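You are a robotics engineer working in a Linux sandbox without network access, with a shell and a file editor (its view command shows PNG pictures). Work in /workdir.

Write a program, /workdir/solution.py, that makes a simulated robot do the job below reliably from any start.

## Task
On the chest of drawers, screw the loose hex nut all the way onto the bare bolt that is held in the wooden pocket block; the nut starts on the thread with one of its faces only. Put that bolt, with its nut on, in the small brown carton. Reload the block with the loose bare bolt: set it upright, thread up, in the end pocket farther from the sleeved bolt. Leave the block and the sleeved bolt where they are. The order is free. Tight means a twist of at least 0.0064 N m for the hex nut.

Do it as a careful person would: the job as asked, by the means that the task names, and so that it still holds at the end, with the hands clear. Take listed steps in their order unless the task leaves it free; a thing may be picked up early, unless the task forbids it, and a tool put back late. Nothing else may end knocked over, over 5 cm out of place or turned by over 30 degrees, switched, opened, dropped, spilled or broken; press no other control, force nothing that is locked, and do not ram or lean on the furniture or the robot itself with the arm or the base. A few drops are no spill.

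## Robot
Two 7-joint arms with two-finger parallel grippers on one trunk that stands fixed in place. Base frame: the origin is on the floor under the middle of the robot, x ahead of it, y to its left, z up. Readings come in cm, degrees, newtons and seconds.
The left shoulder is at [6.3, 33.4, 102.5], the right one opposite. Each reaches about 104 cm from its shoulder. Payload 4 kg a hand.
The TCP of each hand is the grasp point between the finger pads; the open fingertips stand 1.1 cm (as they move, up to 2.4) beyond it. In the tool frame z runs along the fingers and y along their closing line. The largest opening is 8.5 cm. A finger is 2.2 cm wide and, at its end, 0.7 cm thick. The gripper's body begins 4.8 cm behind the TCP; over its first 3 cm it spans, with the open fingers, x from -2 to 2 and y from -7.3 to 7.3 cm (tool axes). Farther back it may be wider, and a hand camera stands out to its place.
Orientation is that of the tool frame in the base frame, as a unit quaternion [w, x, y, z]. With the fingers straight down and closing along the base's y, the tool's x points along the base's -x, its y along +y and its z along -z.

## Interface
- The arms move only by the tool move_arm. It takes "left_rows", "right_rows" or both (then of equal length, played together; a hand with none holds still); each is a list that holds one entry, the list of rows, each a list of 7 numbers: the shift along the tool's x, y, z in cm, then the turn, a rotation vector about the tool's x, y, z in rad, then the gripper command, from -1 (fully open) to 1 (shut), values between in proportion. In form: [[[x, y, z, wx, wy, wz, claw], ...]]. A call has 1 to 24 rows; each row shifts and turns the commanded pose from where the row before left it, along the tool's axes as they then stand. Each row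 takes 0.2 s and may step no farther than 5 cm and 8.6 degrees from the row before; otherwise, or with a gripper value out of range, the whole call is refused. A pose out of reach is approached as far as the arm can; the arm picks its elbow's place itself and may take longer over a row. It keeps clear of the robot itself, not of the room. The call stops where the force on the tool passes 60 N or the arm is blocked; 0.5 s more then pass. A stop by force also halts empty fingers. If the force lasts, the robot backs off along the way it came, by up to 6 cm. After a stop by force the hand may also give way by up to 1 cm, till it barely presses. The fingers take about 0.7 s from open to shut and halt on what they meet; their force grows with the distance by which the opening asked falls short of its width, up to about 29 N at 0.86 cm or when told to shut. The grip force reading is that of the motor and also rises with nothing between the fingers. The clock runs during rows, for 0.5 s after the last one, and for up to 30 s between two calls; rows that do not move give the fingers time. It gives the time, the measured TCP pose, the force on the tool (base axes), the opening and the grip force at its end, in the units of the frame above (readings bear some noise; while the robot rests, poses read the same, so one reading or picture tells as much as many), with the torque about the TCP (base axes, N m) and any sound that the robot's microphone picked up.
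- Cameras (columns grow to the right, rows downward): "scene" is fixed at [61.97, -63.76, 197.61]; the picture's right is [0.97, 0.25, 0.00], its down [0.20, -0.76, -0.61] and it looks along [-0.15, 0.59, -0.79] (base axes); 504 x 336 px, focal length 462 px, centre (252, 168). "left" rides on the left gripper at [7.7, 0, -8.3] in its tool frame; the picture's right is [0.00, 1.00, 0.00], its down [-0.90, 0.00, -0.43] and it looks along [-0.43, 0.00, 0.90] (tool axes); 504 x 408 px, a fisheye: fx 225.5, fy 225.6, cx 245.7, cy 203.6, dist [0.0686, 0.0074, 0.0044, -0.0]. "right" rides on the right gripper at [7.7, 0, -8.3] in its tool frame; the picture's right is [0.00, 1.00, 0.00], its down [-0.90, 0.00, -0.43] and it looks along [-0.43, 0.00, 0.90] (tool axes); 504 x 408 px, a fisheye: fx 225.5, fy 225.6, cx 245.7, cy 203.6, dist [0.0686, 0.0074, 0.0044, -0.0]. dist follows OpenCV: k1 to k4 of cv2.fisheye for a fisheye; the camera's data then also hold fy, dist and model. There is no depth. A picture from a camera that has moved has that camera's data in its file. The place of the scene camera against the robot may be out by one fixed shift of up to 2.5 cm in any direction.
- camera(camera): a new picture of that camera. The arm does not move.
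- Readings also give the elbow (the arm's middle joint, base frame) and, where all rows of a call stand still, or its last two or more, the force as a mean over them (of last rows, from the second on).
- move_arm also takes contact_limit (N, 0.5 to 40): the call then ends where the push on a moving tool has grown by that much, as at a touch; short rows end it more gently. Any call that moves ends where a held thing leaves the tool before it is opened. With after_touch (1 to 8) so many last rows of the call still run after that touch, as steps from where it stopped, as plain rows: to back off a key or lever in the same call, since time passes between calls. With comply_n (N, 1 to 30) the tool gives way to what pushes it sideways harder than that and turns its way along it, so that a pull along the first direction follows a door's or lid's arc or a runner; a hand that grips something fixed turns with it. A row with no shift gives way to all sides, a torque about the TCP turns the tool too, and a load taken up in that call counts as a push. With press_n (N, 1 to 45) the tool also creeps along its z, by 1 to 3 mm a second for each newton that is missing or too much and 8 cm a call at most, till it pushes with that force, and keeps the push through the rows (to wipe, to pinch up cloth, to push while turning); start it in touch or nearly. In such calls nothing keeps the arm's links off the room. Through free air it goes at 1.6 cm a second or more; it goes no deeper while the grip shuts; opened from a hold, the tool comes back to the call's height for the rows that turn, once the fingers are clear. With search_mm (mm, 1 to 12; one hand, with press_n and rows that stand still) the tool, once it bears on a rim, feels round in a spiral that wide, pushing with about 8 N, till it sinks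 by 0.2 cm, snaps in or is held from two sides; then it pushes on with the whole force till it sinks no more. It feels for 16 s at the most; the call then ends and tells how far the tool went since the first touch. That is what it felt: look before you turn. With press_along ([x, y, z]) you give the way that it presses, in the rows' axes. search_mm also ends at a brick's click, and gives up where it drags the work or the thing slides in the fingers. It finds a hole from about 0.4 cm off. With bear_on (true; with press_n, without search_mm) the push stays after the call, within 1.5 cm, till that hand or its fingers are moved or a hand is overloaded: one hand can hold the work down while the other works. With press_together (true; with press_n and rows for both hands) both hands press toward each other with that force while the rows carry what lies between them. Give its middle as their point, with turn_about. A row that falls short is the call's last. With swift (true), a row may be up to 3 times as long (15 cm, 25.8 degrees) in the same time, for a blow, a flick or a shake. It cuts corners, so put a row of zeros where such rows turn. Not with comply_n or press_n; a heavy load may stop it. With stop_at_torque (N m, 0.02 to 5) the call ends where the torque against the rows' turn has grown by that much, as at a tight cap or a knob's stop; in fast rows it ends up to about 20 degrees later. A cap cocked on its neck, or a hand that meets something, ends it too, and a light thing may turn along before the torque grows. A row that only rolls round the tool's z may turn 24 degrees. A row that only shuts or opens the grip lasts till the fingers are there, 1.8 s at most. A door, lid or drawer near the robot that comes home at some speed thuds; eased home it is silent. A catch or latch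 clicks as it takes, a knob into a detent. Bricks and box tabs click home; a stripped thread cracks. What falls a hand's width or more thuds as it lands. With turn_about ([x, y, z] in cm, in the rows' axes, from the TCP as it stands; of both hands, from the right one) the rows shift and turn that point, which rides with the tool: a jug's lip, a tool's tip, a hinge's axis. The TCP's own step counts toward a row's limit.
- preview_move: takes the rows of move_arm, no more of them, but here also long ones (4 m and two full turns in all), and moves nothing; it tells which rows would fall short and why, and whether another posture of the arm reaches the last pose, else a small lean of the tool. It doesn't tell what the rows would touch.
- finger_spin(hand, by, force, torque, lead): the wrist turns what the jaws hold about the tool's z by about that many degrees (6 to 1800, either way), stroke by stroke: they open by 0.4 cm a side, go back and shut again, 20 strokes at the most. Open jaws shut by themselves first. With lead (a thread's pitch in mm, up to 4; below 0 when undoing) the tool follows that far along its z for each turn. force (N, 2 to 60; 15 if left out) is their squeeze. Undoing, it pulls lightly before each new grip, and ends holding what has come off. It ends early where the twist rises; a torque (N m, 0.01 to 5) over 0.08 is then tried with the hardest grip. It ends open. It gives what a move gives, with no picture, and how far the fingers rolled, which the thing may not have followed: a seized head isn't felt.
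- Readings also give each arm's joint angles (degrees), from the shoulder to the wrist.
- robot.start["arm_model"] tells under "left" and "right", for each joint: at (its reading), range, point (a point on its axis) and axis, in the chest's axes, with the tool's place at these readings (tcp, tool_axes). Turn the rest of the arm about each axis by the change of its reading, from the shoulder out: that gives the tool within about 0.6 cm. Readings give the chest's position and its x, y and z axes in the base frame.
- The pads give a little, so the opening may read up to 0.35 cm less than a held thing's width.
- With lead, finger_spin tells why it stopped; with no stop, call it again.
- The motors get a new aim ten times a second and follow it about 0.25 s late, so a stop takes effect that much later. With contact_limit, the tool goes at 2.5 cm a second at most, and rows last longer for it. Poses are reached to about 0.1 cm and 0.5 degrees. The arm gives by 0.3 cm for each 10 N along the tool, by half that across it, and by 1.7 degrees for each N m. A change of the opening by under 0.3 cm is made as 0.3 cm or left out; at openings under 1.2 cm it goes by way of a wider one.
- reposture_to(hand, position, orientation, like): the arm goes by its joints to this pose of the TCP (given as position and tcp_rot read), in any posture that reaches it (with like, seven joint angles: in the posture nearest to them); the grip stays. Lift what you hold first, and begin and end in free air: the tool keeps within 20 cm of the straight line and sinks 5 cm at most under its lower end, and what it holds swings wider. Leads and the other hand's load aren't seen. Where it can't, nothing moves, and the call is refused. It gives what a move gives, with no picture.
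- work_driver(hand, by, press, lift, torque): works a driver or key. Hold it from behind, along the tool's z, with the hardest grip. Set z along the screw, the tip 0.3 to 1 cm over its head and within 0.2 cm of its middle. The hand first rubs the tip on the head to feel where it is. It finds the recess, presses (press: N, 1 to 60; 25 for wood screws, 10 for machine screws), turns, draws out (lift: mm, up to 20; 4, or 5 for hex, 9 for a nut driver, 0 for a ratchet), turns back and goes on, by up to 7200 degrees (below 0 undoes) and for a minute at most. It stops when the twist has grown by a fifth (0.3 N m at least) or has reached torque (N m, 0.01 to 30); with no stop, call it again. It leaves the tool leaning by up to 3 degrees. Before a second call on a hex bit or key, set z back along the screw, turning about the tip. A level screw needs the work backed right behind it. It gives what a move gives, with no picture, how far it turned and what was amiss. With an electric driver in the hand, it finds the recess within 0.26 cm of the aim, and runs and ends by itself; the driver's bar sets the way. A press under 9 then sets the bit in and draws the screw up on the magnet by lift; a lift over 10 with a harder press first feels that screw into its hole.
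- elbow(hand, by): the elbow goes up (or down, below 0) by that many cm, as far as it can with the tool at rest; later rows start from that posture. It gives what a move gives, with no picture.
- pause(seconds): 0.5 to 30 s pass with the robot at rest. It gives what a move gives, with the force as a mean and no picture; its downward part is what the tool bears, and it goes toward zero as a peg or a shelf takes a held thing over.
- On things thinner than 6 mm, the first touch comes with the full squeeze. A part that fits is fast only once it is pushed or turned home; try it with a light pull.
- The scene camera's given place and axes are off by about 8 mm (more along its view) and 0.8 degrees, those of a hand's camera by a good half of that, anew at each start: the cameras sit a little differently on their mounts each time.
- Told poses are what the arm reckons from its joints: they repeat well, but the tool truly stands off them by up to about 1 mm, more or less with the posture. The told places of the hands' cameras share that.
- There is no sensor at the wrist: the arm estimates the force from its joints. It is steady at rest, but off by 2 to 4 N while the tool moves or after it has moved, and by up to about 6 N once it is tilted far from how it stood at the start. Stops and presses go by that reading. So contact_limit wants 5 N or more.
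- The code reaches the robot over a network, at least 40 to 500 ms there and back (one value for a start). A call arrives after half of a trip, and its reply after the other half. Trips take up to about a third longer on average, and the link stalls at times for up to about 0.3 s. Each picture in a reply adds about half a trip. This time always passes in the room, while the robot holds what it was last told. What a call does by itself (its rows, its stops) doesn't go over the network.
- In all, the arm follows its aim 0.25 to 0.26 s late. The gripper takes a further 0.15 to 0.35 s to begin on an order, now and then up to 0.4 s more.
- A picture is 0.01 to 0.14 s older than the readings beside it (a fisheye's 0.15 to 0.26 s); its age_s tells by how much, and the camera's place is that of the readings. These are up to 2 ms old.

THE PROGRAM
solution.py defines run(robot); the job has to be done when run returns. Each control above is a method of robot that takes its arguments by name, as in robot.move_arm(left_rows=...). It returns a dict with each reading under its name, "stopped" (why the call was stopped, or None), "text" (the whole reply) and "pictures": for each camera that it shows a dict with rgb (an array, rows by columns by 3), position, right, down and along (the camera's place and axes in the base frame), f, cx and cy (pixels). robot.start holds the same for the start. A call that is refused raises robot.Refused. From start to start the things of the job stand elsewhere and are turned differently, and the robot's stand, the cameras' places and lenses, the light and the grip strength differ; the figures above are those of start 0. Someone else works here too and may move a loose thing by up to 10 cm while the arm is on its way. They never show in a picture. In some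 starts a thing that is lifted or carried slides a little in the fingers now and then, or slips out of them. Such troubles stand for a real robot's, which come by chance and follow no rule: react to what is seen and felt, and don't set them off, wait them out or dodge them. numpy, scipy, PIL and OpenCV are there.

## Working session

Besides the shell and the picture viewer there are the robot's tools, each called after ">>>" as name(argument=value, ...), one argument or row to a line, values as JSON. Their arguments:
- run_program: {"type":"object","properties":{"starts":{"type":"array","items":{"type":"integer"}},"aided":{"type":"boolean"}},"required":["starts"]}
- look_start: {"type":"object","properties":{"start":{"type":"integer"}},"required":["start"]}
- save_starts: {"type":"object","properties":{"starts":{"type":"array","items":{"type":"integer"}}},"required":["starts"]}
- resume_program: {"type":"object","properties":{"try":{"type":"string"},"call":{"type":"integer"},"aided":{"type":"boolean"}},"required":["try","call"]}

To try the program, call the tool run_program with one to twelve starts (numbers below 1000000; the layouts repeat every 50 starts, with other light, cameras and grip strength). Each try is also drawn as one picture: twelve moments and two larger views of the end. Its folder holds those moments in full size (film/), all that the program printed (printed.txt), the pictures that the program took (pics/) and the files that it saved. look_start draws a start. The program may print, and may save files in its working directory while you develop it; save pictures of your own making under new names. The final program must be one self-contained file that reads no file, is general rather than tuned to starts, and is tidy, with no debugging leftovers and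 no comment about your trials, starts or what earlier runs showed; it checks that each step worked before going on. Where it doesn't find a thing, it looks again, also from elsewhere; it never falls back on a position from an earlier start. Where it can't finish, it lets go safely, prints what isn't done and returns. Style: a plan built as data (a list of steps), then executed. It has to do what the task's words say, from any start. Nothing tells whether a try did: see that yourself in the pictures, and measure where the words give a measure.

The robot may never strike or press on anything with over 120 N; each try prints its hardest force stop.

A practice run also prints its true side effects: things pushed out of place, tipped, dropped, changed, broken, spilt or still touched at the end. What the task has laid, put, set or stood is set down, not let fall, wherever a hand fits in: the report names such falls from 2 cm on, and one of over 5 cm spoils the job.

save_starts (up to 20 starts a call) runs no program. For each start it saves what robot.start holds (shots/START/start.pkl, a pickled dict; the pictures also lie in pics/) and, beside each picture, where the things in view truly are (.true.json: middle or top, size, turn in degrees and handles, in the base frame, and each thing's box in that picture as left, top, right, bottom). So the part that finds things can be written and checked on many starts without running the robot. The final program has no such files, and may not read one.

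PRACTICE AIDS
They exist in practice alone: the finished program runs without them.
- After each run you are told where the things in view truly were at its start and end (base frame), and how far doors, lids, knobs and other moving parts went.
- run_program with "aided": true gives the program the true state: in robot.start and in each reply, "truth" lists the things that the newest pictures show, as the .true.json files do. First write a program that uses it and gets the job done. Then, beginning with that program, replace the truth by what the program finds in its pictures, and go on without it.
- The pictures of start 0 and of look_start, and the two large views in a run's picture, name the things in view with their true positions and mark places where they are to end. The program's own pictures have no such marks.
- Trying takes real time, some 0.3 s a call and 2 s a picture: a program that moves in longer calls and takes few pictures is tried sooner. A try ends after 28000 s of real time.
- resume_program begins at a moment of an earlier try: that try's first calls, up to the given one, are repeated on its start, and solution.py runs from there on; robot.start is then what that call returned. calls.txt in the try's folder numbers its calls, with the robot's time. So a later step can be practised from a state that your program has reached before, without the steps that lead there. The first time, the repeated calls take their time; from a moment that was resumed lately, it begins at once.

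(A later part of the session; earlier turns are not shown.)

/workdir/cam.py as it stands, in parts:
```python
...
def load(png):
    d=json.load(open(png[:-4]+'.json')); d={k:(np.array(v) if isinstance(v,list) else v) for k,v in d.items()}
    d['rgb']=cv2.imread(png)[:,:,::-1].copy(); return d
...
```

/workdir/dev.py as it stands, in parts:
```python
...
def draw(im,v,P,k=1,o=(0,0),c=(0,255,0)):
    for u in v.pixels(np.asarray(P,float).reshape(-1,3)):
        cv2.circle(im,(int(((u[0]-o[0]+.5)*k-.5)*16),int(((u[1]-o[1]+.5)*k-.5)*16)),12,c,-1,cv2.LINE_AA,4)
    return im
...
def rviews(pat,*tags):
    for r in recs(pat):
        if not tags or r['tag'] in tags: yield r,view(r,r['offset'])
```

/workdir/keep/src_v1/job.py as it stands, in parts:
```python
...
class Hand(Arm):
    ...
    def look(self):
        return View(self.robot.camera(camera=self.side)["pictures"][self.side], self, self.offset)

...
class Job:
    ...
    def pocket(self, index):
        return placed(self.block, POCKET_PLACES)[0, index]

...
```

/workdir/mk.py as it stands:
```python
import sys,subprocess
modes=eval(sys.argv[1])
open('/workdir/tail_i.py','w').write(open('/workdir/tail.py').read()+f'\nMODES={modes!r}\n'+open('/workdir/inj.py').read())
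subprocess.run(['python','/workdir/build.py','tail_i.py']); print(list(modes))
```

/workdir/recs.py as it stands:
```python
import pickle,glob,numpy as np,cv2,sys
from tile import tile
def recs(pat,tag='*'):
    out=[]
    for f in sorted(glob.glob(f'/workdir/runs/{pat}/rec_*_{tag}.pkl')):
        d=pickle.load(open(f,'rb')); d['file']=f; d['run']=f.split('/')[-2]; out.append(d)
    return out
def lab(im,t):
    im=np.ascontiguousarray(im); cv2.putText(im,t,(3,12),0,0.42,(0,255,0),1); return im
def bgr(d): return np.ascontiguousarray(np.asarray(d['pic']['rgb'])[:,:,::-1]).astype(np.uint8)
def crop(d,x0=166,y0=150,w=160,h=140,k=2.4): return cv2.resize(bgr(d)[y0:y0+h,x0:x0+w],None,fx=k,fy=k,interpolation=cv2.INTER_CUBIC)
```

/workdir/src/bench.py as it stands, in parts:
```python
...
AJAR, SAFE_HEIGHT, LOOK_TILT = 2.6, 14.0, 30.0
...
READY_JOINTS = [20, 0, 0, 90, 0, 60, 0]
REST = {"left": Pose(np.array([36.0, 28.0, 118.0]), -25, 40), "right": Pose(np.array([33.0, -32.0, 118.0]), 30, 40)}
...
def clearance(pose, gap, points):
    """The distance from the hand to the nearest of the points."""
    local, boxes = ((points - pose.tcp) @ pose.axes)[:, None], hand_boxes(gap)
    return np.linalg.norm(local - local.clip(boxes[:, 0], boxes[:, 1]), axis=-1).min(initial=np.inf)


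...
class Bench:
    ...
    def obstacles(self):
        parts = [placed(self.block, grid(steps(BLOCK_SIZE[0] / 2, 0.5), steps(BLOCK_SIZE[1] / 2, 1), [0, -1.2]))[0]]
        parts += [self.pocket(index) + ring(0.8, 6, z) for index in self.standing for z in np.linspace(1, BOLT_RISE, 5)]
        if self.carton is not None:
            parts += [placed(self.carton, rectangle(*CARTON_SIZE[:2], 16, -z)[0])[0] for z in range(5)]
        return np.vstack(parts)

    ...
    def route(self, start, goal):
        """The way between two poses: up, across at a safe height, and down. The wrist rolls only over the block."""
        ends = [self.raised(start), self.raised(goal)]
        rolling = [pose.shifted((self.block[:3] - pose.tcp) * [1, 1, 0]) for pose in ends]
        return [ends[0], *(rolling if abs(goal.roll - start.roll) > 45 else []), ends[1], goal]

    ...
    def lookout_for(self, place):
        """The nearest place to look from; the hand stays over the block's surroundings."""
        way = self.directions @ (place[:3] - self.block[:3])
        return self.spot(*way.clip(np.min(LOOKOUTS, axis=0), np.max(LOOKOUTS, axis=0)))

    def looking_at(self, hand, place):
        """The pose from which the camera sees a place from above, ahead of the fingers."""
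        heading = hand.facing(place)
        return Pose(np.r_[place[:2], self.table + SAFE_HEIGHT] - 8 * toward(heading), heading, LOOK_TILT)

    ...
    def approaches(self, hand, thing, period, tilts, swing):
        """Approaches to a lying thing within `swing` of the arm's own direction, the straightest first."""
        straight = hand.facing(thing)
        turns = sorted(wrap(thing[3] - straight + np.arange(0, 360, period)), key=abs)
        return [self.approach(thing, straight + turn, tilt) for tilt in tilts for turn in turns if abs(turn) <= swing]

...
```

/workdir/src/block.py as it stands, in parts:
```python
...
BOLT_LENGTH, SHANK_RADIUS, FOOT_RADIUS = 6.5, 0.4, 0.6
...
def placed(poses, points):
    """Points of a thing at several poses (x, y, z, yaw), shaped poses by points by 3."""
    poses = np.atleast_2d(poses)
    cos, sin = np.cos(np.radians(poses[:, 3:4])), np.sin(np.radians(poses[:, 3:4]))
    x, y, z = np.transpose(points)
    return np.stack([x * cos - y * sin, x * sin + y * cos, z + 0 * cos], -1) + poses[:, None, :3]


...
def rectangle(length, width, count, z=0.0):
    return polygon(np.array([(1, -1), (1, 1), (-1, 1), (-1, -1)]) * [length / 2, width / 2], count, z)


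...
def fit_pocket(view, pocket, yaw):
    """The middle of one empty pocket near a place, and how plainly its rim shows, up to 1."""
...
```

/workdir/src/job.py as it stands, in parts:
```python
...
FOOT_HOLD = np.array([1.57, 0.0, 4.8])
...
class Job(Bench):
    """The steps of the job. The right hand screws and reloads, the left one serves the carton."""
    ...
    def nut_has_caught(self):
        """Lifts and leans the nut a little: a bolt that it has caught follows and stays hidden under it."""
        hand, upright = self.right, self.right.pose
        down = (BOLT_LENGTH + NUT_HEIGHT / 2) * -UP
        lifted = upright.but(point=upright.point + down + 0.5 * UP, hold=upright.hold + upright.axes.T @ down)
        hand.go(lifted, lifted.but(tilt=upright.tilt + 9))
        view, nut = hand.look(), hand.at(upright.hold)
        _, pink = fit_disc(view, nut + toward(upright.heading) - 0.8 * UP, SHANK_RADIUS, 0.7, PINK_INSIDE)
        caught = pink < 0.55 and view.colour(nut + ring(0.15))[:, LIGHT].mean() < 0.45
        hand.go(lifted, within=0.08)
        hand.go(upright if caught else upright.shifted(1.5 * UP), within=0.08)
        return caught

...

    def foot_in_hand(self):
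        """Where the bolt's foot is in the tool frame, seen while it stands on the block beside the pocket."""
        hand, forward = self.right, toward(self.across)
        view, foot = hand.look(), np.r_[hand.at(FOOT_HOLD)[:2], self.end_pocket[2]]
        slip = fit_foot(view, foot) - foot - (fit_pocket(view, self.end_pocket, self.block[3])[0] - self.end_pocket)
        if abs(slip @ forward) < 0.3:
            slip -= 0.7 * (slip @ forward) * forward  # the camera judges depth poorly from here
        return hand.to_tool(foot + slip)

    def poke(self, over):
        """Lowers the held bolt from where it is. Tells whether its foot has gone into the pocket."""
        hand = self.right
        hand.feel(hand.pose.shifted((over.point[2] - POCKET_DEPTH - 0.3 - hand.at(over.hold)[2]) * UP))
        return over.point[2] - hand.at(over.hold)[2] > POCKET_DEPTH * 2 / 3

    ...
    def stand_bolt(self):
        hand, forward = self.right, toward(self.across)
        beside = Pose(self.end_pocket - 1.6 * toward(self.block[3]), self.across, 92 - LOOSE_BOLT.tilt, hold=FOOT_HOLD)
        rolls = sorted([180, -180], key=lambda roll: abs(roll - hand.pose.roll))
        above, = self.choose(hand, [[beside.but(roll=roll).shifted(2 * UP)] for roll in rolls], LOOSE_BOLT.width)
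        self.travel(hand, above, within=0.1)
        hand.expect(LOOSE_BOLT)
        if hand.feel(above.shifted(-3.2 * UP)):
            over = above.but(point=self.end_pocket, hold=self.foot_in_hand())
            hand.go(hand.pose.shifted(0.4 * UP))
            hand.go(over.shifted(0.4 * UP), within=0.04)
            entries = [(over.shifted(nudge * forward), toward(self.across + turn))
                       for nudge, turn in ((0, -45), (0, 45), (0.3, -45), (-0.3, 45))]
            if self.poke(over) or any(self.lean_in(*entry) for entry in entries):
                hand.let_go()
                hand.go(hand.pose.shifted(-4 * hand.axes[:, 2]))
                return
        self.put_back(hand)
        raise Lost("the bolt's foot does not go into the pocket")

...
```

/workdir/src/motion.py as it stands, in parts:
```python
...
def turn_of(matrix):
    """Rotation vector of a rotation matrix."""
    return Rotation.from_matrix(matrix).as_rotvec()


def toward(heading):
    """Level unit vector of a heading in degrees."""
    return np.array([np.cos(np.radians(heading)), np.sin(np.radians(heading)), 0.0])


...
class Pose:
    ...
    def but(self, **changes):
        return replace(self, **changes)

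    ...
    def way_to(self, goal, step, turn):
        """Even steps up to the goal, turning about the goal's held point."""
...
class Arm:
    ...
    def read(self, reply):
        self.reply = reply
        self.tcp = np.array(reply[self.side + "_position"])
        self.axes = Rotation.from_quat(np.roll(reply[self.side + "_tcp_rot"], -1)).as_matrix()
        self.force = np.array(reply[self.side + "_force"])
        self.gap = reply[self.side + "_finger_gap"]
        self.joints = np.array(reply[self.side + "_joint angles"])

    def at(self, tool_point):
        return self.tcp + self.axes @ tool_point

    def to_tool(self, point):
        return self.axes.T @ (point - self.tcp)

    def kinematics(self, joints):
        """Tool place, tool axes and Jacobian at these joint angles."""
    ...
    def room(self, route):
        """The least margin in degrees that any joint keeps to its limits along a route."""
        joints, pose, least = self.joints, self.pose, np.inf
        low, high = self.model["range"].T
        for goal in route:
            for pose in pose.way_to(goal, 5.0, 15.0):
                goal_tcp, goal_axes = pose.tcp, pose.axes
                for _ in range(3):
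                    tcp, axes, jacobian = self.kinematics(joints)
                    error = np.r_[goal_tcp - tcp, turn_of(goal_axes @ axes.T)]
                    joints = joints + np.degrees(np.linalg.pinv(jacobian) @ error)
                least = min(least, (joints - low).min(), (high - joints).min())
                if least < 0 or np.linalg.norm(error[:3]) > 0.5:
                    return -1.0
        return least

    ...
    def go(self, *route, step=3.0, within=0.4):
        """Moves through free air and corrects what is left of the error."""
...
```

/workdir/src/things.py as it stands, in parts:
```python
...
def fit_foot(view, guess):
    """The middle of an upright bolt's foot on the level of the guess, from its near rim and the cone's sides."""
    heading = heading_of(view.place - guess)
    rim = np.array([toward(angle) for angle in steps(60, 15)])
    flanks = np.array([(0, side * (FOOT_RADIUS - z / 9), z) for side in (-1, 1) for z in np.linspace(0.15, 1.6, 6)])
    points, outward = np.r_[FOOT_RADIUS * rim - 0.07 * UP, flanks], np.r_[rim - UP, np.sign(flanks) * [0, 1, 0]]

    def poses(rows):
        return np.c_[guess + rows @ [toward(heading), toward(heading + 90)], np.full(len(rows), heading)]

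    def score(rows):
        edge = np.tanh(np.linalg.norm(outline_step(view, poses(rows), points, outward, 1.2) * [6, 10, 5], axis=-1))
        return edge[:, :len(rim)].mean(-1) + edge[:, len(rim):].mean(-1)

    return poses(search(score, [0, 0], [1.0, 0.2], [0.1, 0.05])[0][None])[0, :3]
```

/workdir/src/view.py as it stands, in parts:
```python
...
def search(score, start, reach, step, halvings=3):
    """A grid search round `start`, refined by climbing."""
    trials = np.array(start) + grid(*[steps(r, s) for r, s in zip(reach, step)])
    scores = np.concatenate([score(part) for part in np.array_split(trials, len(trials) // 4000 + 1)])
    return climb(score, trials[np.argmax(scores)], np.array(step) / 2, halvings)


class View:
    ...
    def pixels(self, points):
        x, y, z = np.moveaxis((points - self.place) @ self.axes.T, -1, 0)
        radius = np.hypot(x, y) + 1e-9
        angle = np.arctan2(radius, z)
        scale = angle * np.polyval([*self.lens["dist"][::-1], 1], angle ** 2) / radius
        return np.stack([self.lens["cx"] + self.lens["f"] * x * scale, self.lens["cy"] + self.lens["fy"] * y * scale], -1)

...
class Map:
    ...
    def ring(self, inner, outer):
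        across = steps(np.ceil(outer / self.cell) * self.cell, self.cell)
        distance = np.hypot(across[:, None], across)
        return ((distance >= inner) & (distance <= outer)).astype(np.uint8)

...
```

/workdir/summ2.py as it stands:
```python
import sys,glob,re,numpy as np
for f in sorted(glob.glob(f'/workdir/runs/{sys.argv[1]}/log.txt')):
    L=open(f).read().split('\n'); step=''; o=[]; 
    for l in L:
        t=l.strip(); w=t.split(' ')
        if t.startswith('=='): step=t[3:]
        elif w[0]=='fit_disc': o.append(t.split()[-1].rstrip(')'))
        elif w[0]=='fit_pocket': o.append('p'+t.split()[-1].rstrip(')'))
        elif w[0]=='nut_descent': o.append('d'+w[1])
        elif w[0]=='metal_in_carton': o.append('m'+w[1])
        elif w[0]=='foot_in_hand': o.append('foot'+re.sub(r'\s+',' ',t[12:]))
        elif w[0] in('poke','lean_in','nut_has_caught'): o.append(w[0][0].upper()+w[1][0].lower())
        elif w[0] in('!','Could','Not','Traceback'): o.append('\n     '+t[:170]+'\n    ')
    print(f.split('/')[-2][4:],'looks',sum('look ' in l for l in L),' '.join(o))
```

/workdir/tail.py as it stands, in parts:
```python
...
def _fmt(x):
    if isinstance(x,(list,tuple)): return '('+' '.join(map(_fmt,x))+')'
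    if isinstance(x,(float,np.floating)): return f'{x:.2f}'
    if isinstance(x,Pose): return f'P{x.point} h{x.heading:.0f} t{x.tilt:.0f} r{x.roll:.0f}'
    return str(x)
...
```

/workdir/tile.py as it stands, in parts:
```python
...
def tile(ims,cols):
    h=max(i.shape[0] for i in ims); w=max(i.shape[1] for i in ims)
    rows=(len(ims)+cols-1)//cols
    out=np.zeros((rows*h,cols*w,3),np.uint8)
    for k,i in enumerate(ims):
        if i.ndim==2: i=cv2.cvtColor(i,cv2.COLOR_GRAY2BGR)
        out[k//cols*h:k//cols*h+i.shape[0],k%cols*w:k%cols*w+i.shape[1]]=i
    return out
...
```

View /workdir/v/a.png

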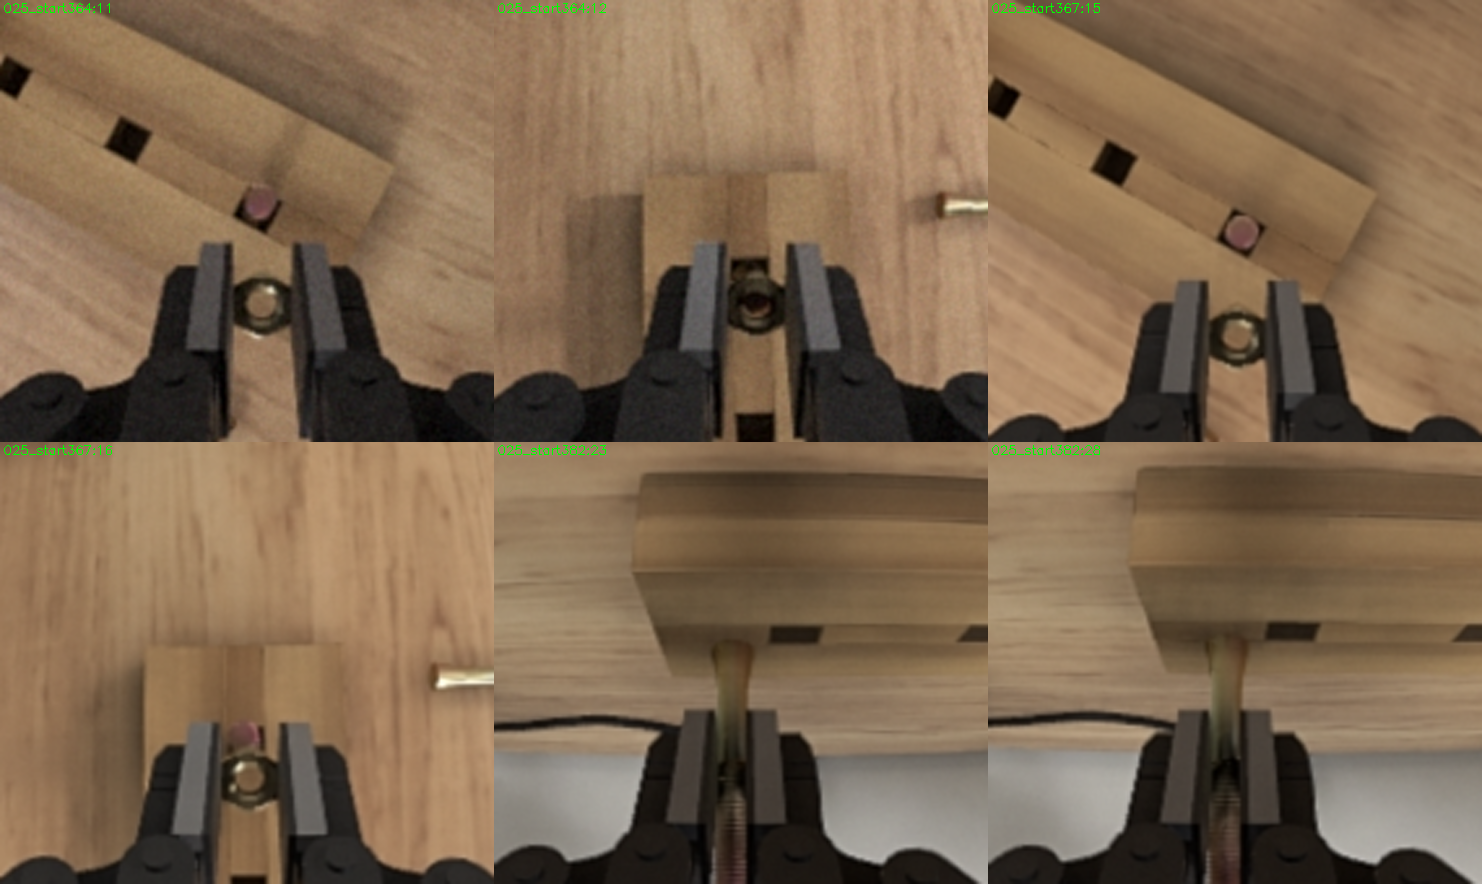

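View /workdir/runs/025_start364/film.png

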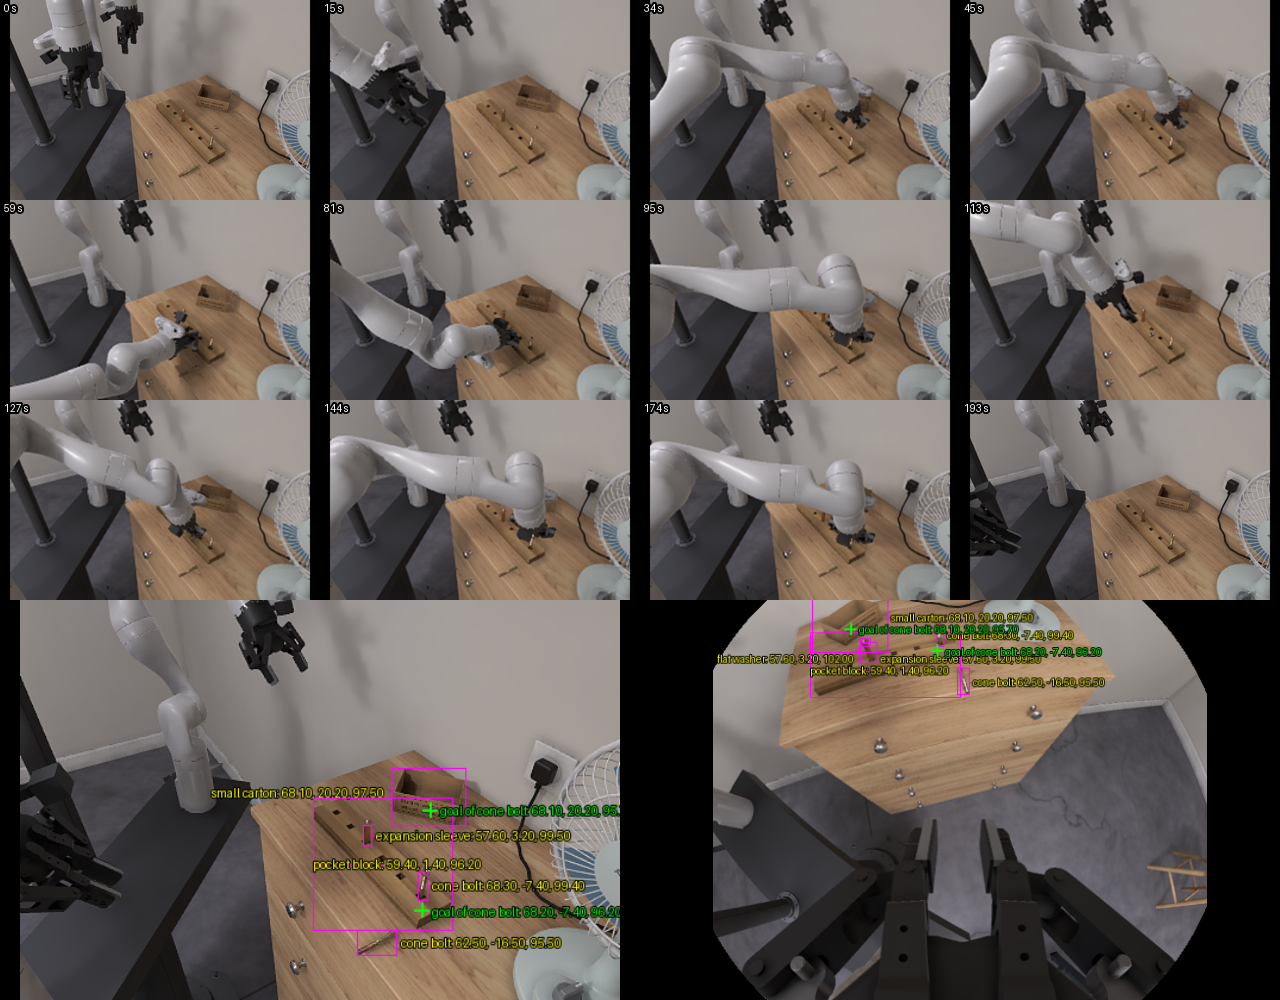

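```bash
cd /workdir && python summ2.py '022*' | sed 's/.* foot/foot/' ; grep -h -A6 "foot_in_hand \[" runs/024_start313/log.txt | cut -c1-120; cat > t24.py <<'EOF'
from dev import *
from src.job import *
np.set_printoptions(precision=1,suppress=True,linewidth=200)
st=pickle.load(open('shots/0/start.pkl','rb'))
job=Job(NS(start=st))
def ik(h,pose,q):
    q=np.array(q,float)
    for _ in range(200):
        tcp,axes,J=h.kinematics(q); e=np.r_[pose.tcp-tcp,turn_of(pose.axes@axes.T)]; e*=min(1,2/np.linalg.norm(e[:3]),.1/(1e-9+np.linalg.norm(e[3:])))
        q=q+np.degrees(np.linalg.pinv(J)@e)
    return q
def rest(h): h.joints=ik(h,REST[h.side],READY_JOINTS); h.pose=REST[h.side]
def sim(h,goal):
    p=h.pose
    for g in job.route(p,goal):
        for p in p.way_to(g,5,15): h.joints=ik(h,p,h.joints)
    h.pose=goal
if __name__=='__main__':
  h=job.right; print(h.model['range'].T)
  job.block=np.array([59.4,1.4,97.4,135]); job.standing={3}; job.carton=np.array([61.8,27.2,100,47])
  for th in ([63,-12.36,95.5,27.5],[57.5,-8.7,95.5,43],[62.5,-16.5,95.5,45]):
    th=np.array(th); rest(h); sim(h,job.looking_at(h,job.lookout_for(th))); print(h.joints)
    for ap in job.approaches(h,th,360,[50],65):
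        pts=job.obstacles(); hi=pts[pts[:,2]>ap[-1].point[2]+.1]
        print(th,[round(clearance(p,AJAR,hi),2) for p in ap],h.room(job.route(h.pose,ap[0])+ap[1:]))
        sim(h,ap[-1]); print(h.joints)
EOF
python t24.py; grep -n "right_joint" runs/025_start379/*.txt | head -3; head -c 1200 runs/025_start379/calls.txt
```

```text
foot [1.69 0.05 4.88] Pt 0.92
foot [1.52 0.02 4.69] Pt 0.94
foot [ 1.65 -0.08 4.82] Pf Pt Lt 0.93
foot [ 1.57 -0.04 4.86] Pf Pt Lt 0.89
foot [ 1.49 -0.05 4.68] Pf Pt Lt 0.90
foot [1.74 0.05 4.99] Pt 0.92
foot [ 1.7 -0.16 4.9 ] Pf Pt Lt 0.94
foot [ 1.55 -0.04 4.78] Pf Pt Lt 0.90
foot [ 1.5 -0.08 4.77] Pf Pt Lt 0.88
foot [1.57 0.07 4.84] Pf Pt Lt 0.92
foot [ 1.46 -0.02 4.67] Pt 0.95
foot [1.66 0.09 4.86] Pf Lf Pt Lt 0.92
    foot_in_hand [1.54 0.11 4.75]
    feel True at=[ 61.03 -14.49  97.52] goal=[ 61.02 -14.48  96.12] F=[-0.5 -1.2  1.5] gap=0.75
    poke False
    feel False at=[ 61.31 -14.51  97.35] goal=[ 61.32 -14.48  97.38] F=[-1.2 -1.3  0.3] gap=0.75
    feel False at=[ 62.09 -14.45  96.33] goal=[ 62.05 -14.49  96.02] F=[ 0.  -1.3  3.8] gap=0.75
    poke True
    lean_in True
[[-175. -126. -175.    2. -175. -117. -175.]
 [ 175.  126.  175.  145.  175.  117.  175.]]
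[22.7  9.2  4.  95.9 -1.9 44.9  2.4]
[ 63.  -12.4  95.5  27.5] [np.float64(4.55), np.float64(3.04), np.float64(1.96)] 27.043798510872023
[-15.6  28.2 -40.6 117.3 -36.5 -11.8  53.4]
[ 21.8   4.5  -3.1 101.4  -0.4  44.1   1.2]
[57.5 -8.7 95.5 43. ] [np.float64(6.33), np.float64(4.57), np.float64(3.85)] -1.0
[  -5.2   22.   -22.1  121.2 -112.5   16.4  138. ]
[ 20.3   5.7   3.3 100.   -1.4  44.3   2.1]
[ 62.5 -16.5  95.5  45. ] [np.float64(8.27), np.float64(6.39), np.float64(5.9)] 32.11614819834628
[-13.   26.  -14.7 112.8 -82.3  27.9 118.4]
1 7.2 s reposture_to
2 15.0 s reposture_to
3 15.5 s camera
4 17.0 s move_arm
5 20.3 s move_arm
6 20.8 s camera
7 22.9 s move_arm
8 23.4 s camera
9 25.5 s move_arm
10 26.0 s camera
11 28.0 s move_arm
12 28.4 s camera
13 31.5 s move_arm
14 32.0 s camera
15 35.8 s move_arm
16 36.3 s camera
17 40.0 s move_arm
18 44.6 s move_arm
19 46.0 s move_arm
20 47.8 s move_arm
21 49.5 s move_arm
22 51.1 s move_arm
23 53.1 s move_arm
24 55.8 s move_arm
25 57.8 s move_arm
26 58.2 s camera
27 60.2 s move_arm
28 62.1 s move_arm
29 63.9 s move_arm
30 65.6 s move_arm
31 69.3 s move_arm
32 73.9 s move_arm
33 75.6 s move_arm
34 77.1 s move_arm
35 77.6 s camera
36 79.8 s move_arm
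37 81.5 s move_arm
38 83.3 s move_arm
39 84.8 s move_arm
40 89.8 s move_arm
41 91.3 s move_arm
42 95.9 s move_arm
43 98.0 s move_arm
44 102.9 s move_arm
45 104.7 s move_arm
46 106.2 s move_arm
47 110.8 s move_arm
48 112.8 s move_arm
49 113.9 s move_arm
50 115.5 s move_arm
51 116.9 s move_arm
52 121.6 s move_arm
53 124.5 s reposture_to
54 128.0 s move_arm
55 128.5 s camera
56 130.7 s move_arm
57 131.2 s camera
58 134.6 s move_arm
59 135.1 s camera
60 137.1 s move_arm
61 142.2 s move_arm
62 144.7 s move_arm
63 146.4 s move_arm
64 14/workdir/t24.py:9: RuntimeWarning: divide by zero encountered in scalar divide
  tcp,axes,J=h.kinematics(q); e=np.r_[pose.tcp-tcp,turn_of(pose.axes@axes.T)]; e*=min(1,2/np.linalg.norm(e[:3]),.1/(1e-9+np.linalg.norm(e[3:])))
```

```bash
cd /workdir && cat > t25.py <<'EOF'
from t24 import *
def trace(self,route,lam,it,step=(5,15)):
    joints,pose,least=self.joints,self.pose,np.inf; low,high=self.model['range'].T; out=[]
    W=np.array([.03]*3+[1]*3)
    for goal in route:
        for pose in pose.way_to(goal,*step):
            for _ in range(it):
                tcp,axes,J=self.kinematics(joints); e=np.r_[pose.tcp-tcp,turn_of(pose.axes@axes.T)]
                A=J*W[:,None]; joints=joints+np.degrees(A.T@np.linalg.solve(A@A.T+lam**2*np.eye(6),e*W))
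            out.append(np.r_[joints,np.linalg.norm(e[:3])])
    return np.array(out)
if __name__=='__main__':
  h=job.right; job.block=np.array([59.4,1.4,97.4,135]); job.standing={3}
  th=np.array([57.5,-8.7,95.5,43]); rest(h); sim(h,job.looking_at(h,job.lookout_for(th)))
  ap=job.approaches(h,th,360,[50],65)[0]; R=job.route(h.pose,ap[0])+ap[1:]
  print(trace(h,R,0,3)); print(trace(h,R,.05,4))
EOF
python t25.py 2>/dev/null
```

```text
[[  21.8    4.5   -3.1  101.4   -0.4   44.1    1.2    0. ]
 [  15.1    3.8   -3.5  108.2  -19.6   30.7   29.4    0.2]
 [   3.5    6.8   -7.4  112.7  -58.1   27.9   77.5    0.6]
 [   1.2   10.5  -10.4  117.5  -72.7   23.4   94.2    0. ]
 [  -1.7   15.2  -14.4  121.6  -92.7   20.5  116.7    0. ]
 [  -0.    17.2  -14.9  118.8  -91.6   18.5  114.5    0. ]
 [  -0.    21.1  -15.4  121.4 -110.2   18.9  134.7    0. ]]
[[  21.8    4.5   -3.1  101.4   -0.4   44.1    1.2    0. ]
 [  15.1    3.8   -3.5  108.2  -19.6   30.7   29.4    0. ]
 [   3.4    6.8   -7.5  112.7  -58.1   27.9   77.5    0. ]
 [   1.    10.5  -10.7  117.5  -72.6   23.4   94.2    0. ]
 [  -1.7   15.2  -14.4  121.6  -92.7   20.5  116.7    0. ]
 [  -0.    17.2  -14.9  118.8  -91.7   18.6  114.5    0. ]
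 [   1.    21.   -14.1  121.4 -109.8   19.3  134.2    0. ]]
```

```bash
cd /workdir && python - <<'EOF'
p='src/motion.py'; s=open(p).read()
s=s.replace("                for _ in range(3):\n                    tcp, axes, jacobian","                for _ in range(5):\n                    tcp, axes, jacobian")
open(p,'w').write(s)
p='src/job.py'; s=open(p).read()
s=s.replace("        hand.go(lifted, lifted.but(tilt=upright.tilt + 9))\n","        hand.go(lifted, within=0.08)\n        hand.go(lifted.but(tilt=upright.tilt + 9), within=0.15)\n")
old=s[s.index("        view, foot = hand.look()"):s.index("    def poke(")]
new='''        view, foot = hand.look(), np.r_[hand.at(FOOT_HOLD)[:2], self.end_pocket[2]]
        expected = foot + fit_pocket(view, self.end_pocket, self.block[3])[0] - self.end_pocket
        slip = fit_foot(view, expected) - expected
        depth = slip @ forward  # judged poorly from here, so it counts for little
        return hand.to_tool(foot + slip + (0.3 * np.clip(depth, -0.3, 0.3) - depth) * forward)

'''
s=s.replace(old,new); open(p,'w').write(s)
p='src/things.py'; s=open(p).read()
s=s.replace("search(score, [0, 0], [1.0, 0.2], [0.1, 0.05])","search(score, [0, 0], [0.3, 0.2], [0.1, 0.05])"); open(p,'w').write(s)
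EOF
cat > t26.py <<'EOF'
from dev import *
from src.job import *
import re
np.set_printoptions(precision=2,suppress=True,linewidth=200)
ims=[]
for r,v in list(rviews('02[2-9]*','stand_bolt-foot_in_hand')):
    L=open(r['file'].rsplit('/',1)[0]+'/log.txt').read()
    ep=np.array(re.search(r'fit_pocket \(\[([^\]]*)\]',L).group(1).split(),float); B=r['block']
    foot=np.r_[(r['tcp']+r['axes']@FOOT_HOLD)[:2],ep[2]]
    pk,pl=fit_pocket(v,ep,B[3]); ex=foot+pk-ep; f=fit_foot(v,ex); D=np.array([toward(135),toward(45)])
    print(r['file'][14:35],'pocket shift',D@(pk-ep),round(pl,2),'slip',D@(f-ex),re.findall(r'(?:poke|lean_in) (\w)',L))
    c=v.pixels(ex[None])[0].astype(int); o=(c[0]-30,c[1]-20); im=cv2.resize(bgr(r)[o[1]:o[1]+50,o[0]:o[0]+70],None,fx=5,fy=5,interpolation=cv2.INTER_CUBIC)
    draw(im,v,f+ring(.6),5,o); draw(im,v,placed(np.r_[pk,B[3]],rectangle(1.3,1.3,4)[0]),5,o,(0,0,255)); ims.append(lab(im,r['run']))
cv2.imwrite('v/a.png',tile(ims,5))
EOF
python t26.py
```

```text
022_start200/rec_018_ pocket shift [-0.13 -0.21] 0.54 slip [ 0.06 -0.07] ['T']
022_start201/rec_018_ pocket shift [0.13 0.25] 0.51 slip [ 0.   -0.11] ['T']
022_start202/rec_018_ pocket shift [0.04 0.1 ] 0.59 slip [-0.08 -0.16] ['F', 'T', 'T']
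022_start203/rec_018_ pocket shift [-0.1 -0.5] 0.5 slip [-0.05  0.12] ['F', 'T', 'T']
022_start205/rec_018_ pocket shift [-0.05  0.17] 0.47 slip [-0.06 -0.04] ['F', 'T', 'T']
022_start206/rec_018_ pocket shift [-0.22  0.03] 0.52 slip [ 0.06 -0.  ] ['T']
022_start207/rec_018_ pocket shift [-0.11  0.05] 0.49 slip [-0.16 -0.07] ['F', 'T', 'T']
022_start208/rec_018_ pocket shift [-0.1  -0.51] 0.61 slip [-0.05  0.03] ['F', 'T', 'T']
022_start209/rec_018_ pocket shift [-0.08  0.27] 0.51 slip [-0.08  0.08] ['F', 'T', 'T']
022_start210/rec_018_ pocket shift [-0.14 -0.52] 0.56 slip [0.07 0.06] ['F', 'T', 'T']
022_start211/rec_019_ pocket shift [0.17 0.  ] 0.5 slip [-0.01 -0.04] ['T']
022_start212/rec_019_ pocket shift [ 0.01 -0.4 ] 0.48 slip [ 0.1  -0.06] ['F', 'F', 'T', 'T']
024_start313/rec_019_ pocket shift [-0.23 -0.66] 0.5 slip [ 0.11 -0.03] ['F', 'T', 'T']
025_start382/rec_023_ pocket shift [-0.04 -0.33] 0.48 slip [ 0.03 -0.04] ['F', 'F', 'F', 'F', 'F', 'F', 'F', 'F', 'F', 'F', 'F', 'T', 'T']
025_start382/rec_028_ pocket shift [-0.07 -0.48] 0.49 slip [ 0.06 -0.05] ['F', 'F', 'F', 'F', 'F', 'F', 'F', 'F', 'F', 'F', 'F', 'T', 'T']
```

View /workdir/v/a.png

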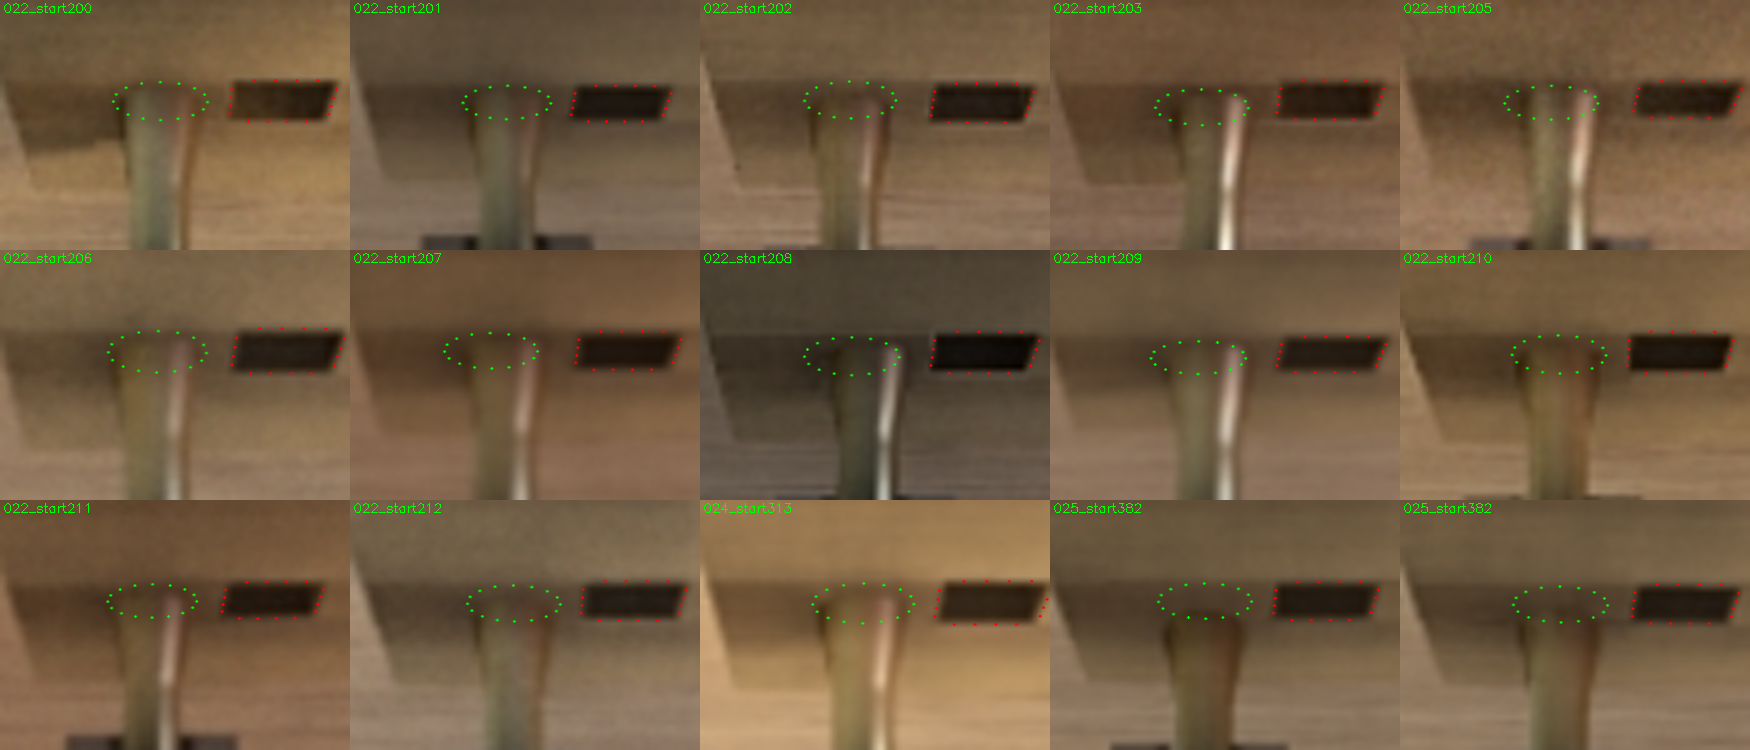

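```bash
cd /workdir && cat > t27.py <<'EOF'
from dev import *
from src.job import *
np.set_printoptions(precision=2,suppress=True,linewidth=200)
for tag,key in (('start_nut-aim_nut','hex nut'),('lay_bolt-lower_into_carton','B'),('stand_bolt-foot_in_hand','L')):
    print(tag)
    for r in recs('02[4-9]*',tag):
        t=r['known'][key]; print('  ',r['file'][14:35],r['axes'].T@(np.array(t['centre'])-r['tcp']),t.get('tilt'),t.get('yaw'),r['gap'], r['axes'].T@(np.array(r['known']['hex nut']['centre'])-r['tcp']) if key=='B' else '')
print('old')
for r in recs('01[0-9]*','pocket_side')+recs('020*','pocket_side')+recs('021*','stand_bolt'):
    ts=[t for t in r['truth'] if t['name']=='cone bolt' and np.linalg.norm(np.array(t['centre'])-r['tcp'])<5]
    if ts: print('  ',r['file'][14:35],r['axes'].T@(np.array(ts[0]['centre'])-r['tcp']),ts[0]['tilt'])
EOF
python t27.py; tail -11 runs/025_start382/log.txt | cut -c1-130
```

```text
start_nut-aim_nut
   024_start313/rec_007_ [-0.86  0.    2.41] 0 70.0 1.4 
   024_start323/rec_009_ [-0.61  0.05  2.35] 1 68.0 1.4 
   024_start325/rec_007_ [-0.71 -0.05  2.35] 3 64.0 1.35 
   024_start329/rec_007_ [-0.72  0.06  2.31] 0 75.0 1.4 
   024_start331/rec_007_ [-0.73  0.07  2.4 ] 1 73.0 1.36 
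   025_start364/rec_011_ [-0.72 -0.01  2.3 ] 180 71.0 1.39 
   025_start367/rec_015_ [-0.71 -0.02  2.42] 180 -167.0 1.37 
   025_start367/rec_017_ [-0.73  0.03  2.5 ] 179 -166.0 1.37 
   025_start367/rec_019_ [-0.77  0.01  2.44] 180 -167.0 1.37 
   025_start367/rec_021_ [-0.75 -0.    2.54] 179 -167.0 1.37 
   025_start367/rec_027_ [-0.75 -0.03  2.42] 1 -48.0 1.4 
   025_start370/rec_015_ [-0.63  0.05  2.32] 1 131.0 1.4 
   025_start373/rec_007_ [-0.7  -0.04  2.36] 0 66.0 1.36 
   025_start375/rec_009_ [-0.67 -0.05  2.28] 0 66.0 1.41 
   025_start379/rec_007_ [-0.75 -0.01  2.36] 1 74.0 1.4 
   025_start381/rec_007_ [-0.68  0.03  2.32] 1 76.0 1.39 
   025_start382/rec_008_ [-0.68 -0.03  2.37] 1 67.0 1.36 
lay_bolt-lower_into_carton
   024_start313/rec_012_ [-0.58 -0.    1.99] 82 -64.0 0.75 [1.94 0.02 0.25]
   024_start329/rec_012_ [-0.25  0.08  1.84] 83 -33.0 0.76 [ 2.54  0.03 -0.03]
   024_start331/rec_012_ [-0.31  0.03  1.95] 82 -82.0 0.77 [ 2.46 -0.04  0.1 ]
   025_start373/rec_018_ [-0.47  0.07  1.96] 89 136.0 0.76 [2.33 0.04 3.15]
   025_start375/rec_019_ [-0.6  -0.03  1.94] 88 -76.0 0.77 [2.18 0.03 3.25]
   025_start379/rec_012_ [-0.42  0.07  1.93] 83 -31.0 0.76 [ 2.38 -0.02  0.07]
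   025_start381/rec_012_ [-0.39  0.08  1.81] 82 -82.0 0.75 [2.53 0.04 0.02]
   025_start382/rec_013_ [-0.37 -0.01  1.87] 83 -45.0 0.78 [ 2.57 -0.05  0.03]
stand_bolt-foot_in_hand
   024_start313/rec_019_ [-0.66 -0.05  2.47] 2 90.0 0.75 
   025_start382/rec_023_ [-0.87  0.07  2.5 ] 9 90.0 0.78 
   025_start382/rec_028_ [-0.86  0.04  2.55] 5 90.0 0.78 
old
   013_start4/rec_038_po [-0.7   0.07  2.35] 1
   014_start1/rec_023_po [-0.55 -0.06  2.37] 1
   014_start15/rec_023_p [-0.64  0.03  2.39] 1
   014_start18/rec_023_p [-0.65 -0.    2.39] 1
   014_start21/rec_023_p [-0.55  0.01  2.39] 1
   014_start24/rec_023_p [-0.48  0.    2.52] 2
   014_start27/rec_023_p [-0.68  0.11  2.43] 1
   014_start30/rec_023_p [-0.49  0.01  2.4 ] 0
   015_start57/rec_023_p [-0.58 -0.03  2.32] 0
   015_start61/rec_023_p [-0.76  0.01  2.41] 1
   015_start69/rec_023_p [-0.61  0.01  2.44] 1
   015_start72/rec_023_p [-0.7   0.07  2.44] 2
   015_start78/rec_023_p [-0.4  -0.02  2.53] 0
   015_start83/rec_023_p [-0.72  0.06  2.3 ] 1
   015_start84/rec_023_p [-0.65  0.    2.33] 1
   015_start88/rec_023_p [-0.59  0.03  2.45] 3
   015_start99/rec_023_p [-0.43  0.03  2.35] 0
   021_start15/rec_019_s [-0.53 -0.02  2.47] 0
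   021_start4/rec_021_st [-0.66  0.09  2.33] 1
    feel False at=[ 68.16 -14.15  97.37] goal=[ 68.22 -14.23  97.27] F=[-2.1  0.   4.4] gap=0.78
    feel False at=[ 68.21 -13.56  96.48] goal=[ 68.21 -13.5   95.99] F=[-1.5 -1.4  5.8] gap=0.78
    poke True
    lean_in True
== check that it stands upright t=436.2 real=634 calls=190
   * L -> [68.2, -14.4, 99.4] 90.0 0
  look 29 check_bolt-look_at tcp=[ 60.5  -16.86 109.05] gap=2.64
    fit_disc ([ 68.12 -14.41 102.32] 0.93)
== clear the hands t=445.5 real=644 calls=192
The job is done.
end t= 450.7
```

```bash
cd /workdir && python - <<'EOF'
p='src/things.py'; s=open(p).read()
s=s.replace("search(score, [0, 0], [0.3, 0.2], [0.1, 0.05])","search(score, [0, 0], [1.0, 0.2], [0.1, 0.05])"); open(p,'w').write(s)
p='src/job.py'; s=open(p).read()
old=s[s.index("    def foot_in_hand(self):"):s.index("    def poke(")]
new='''    def aim_foot(self):
        """Sees the held bolt stand on the block beside the pocket. Gives the pose that has it upright over it."""
        hand, forward = self.right, toward(self.across)
        view, foot = hand.look(), np.r_[hand.at(FOOT_HOLD)[:2], self.end_pocket[2]]
        slip = fit_foot(view, foot) - foot - (fit_pocket(view, self.end_pocket, self.block[3])[0] - self.end_pocket)
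        if abs(slip @ forward) < 0.3:
            slip -= 0.7 * (slip @ forward) * forward  # the camera judges depth poorly from here
        swung = np.degrees(max(0, slip @ forward) / BOLT_LENGTH)
        return hand.pose.but(point=self.end_pocket, hold=hand.to_tool(foot + slip), tilt=hand.pose.tilt - swung)

'''
s=s.replace(old,new)
s=s.replace("            over = above.but(point=self.end_pocket, hold=self.foot_in_hand())\n","            over = self.aim_foot()\n")
open(p,'w').write(s)
p='tail.py'; s=open(p).read(); s=s.replace("foot_in_hand","aim_foot").replace("r{x.roll:.0f}'","r{x.roll:.0f} hold{x.hold}'"); open(p,'w').write(s)
EOF
sed -i "s/elif w\[0\]=='foot_in_hand': o.append('foot'+re.sub(r'\\\\s+',' ',t\[12:\]))/elif w[0]=='aim_foot': o.append('foot'+re.sub(r'\\\\s+',' ',t.split('hold')[1]))/" summ2.py; grep -n foot summ2.py
python mk.py "{364:'flip',414:'flip',379:'loosedrop -12 -8.5 12',381:'looselay -8 -8.5 60',382:'looselay -21 -9 -70',432:'looselay -21 -9 -70',435:'looselay -8 -9 -120'}"
```

```text
11:        elif w[0]=='aim_foot': o.append('foot'+re.sub(r'\s+',' ',t.split('hold')[1]))
1397 lines
[364, 414, 379, 381, 382, 432, 435]
```

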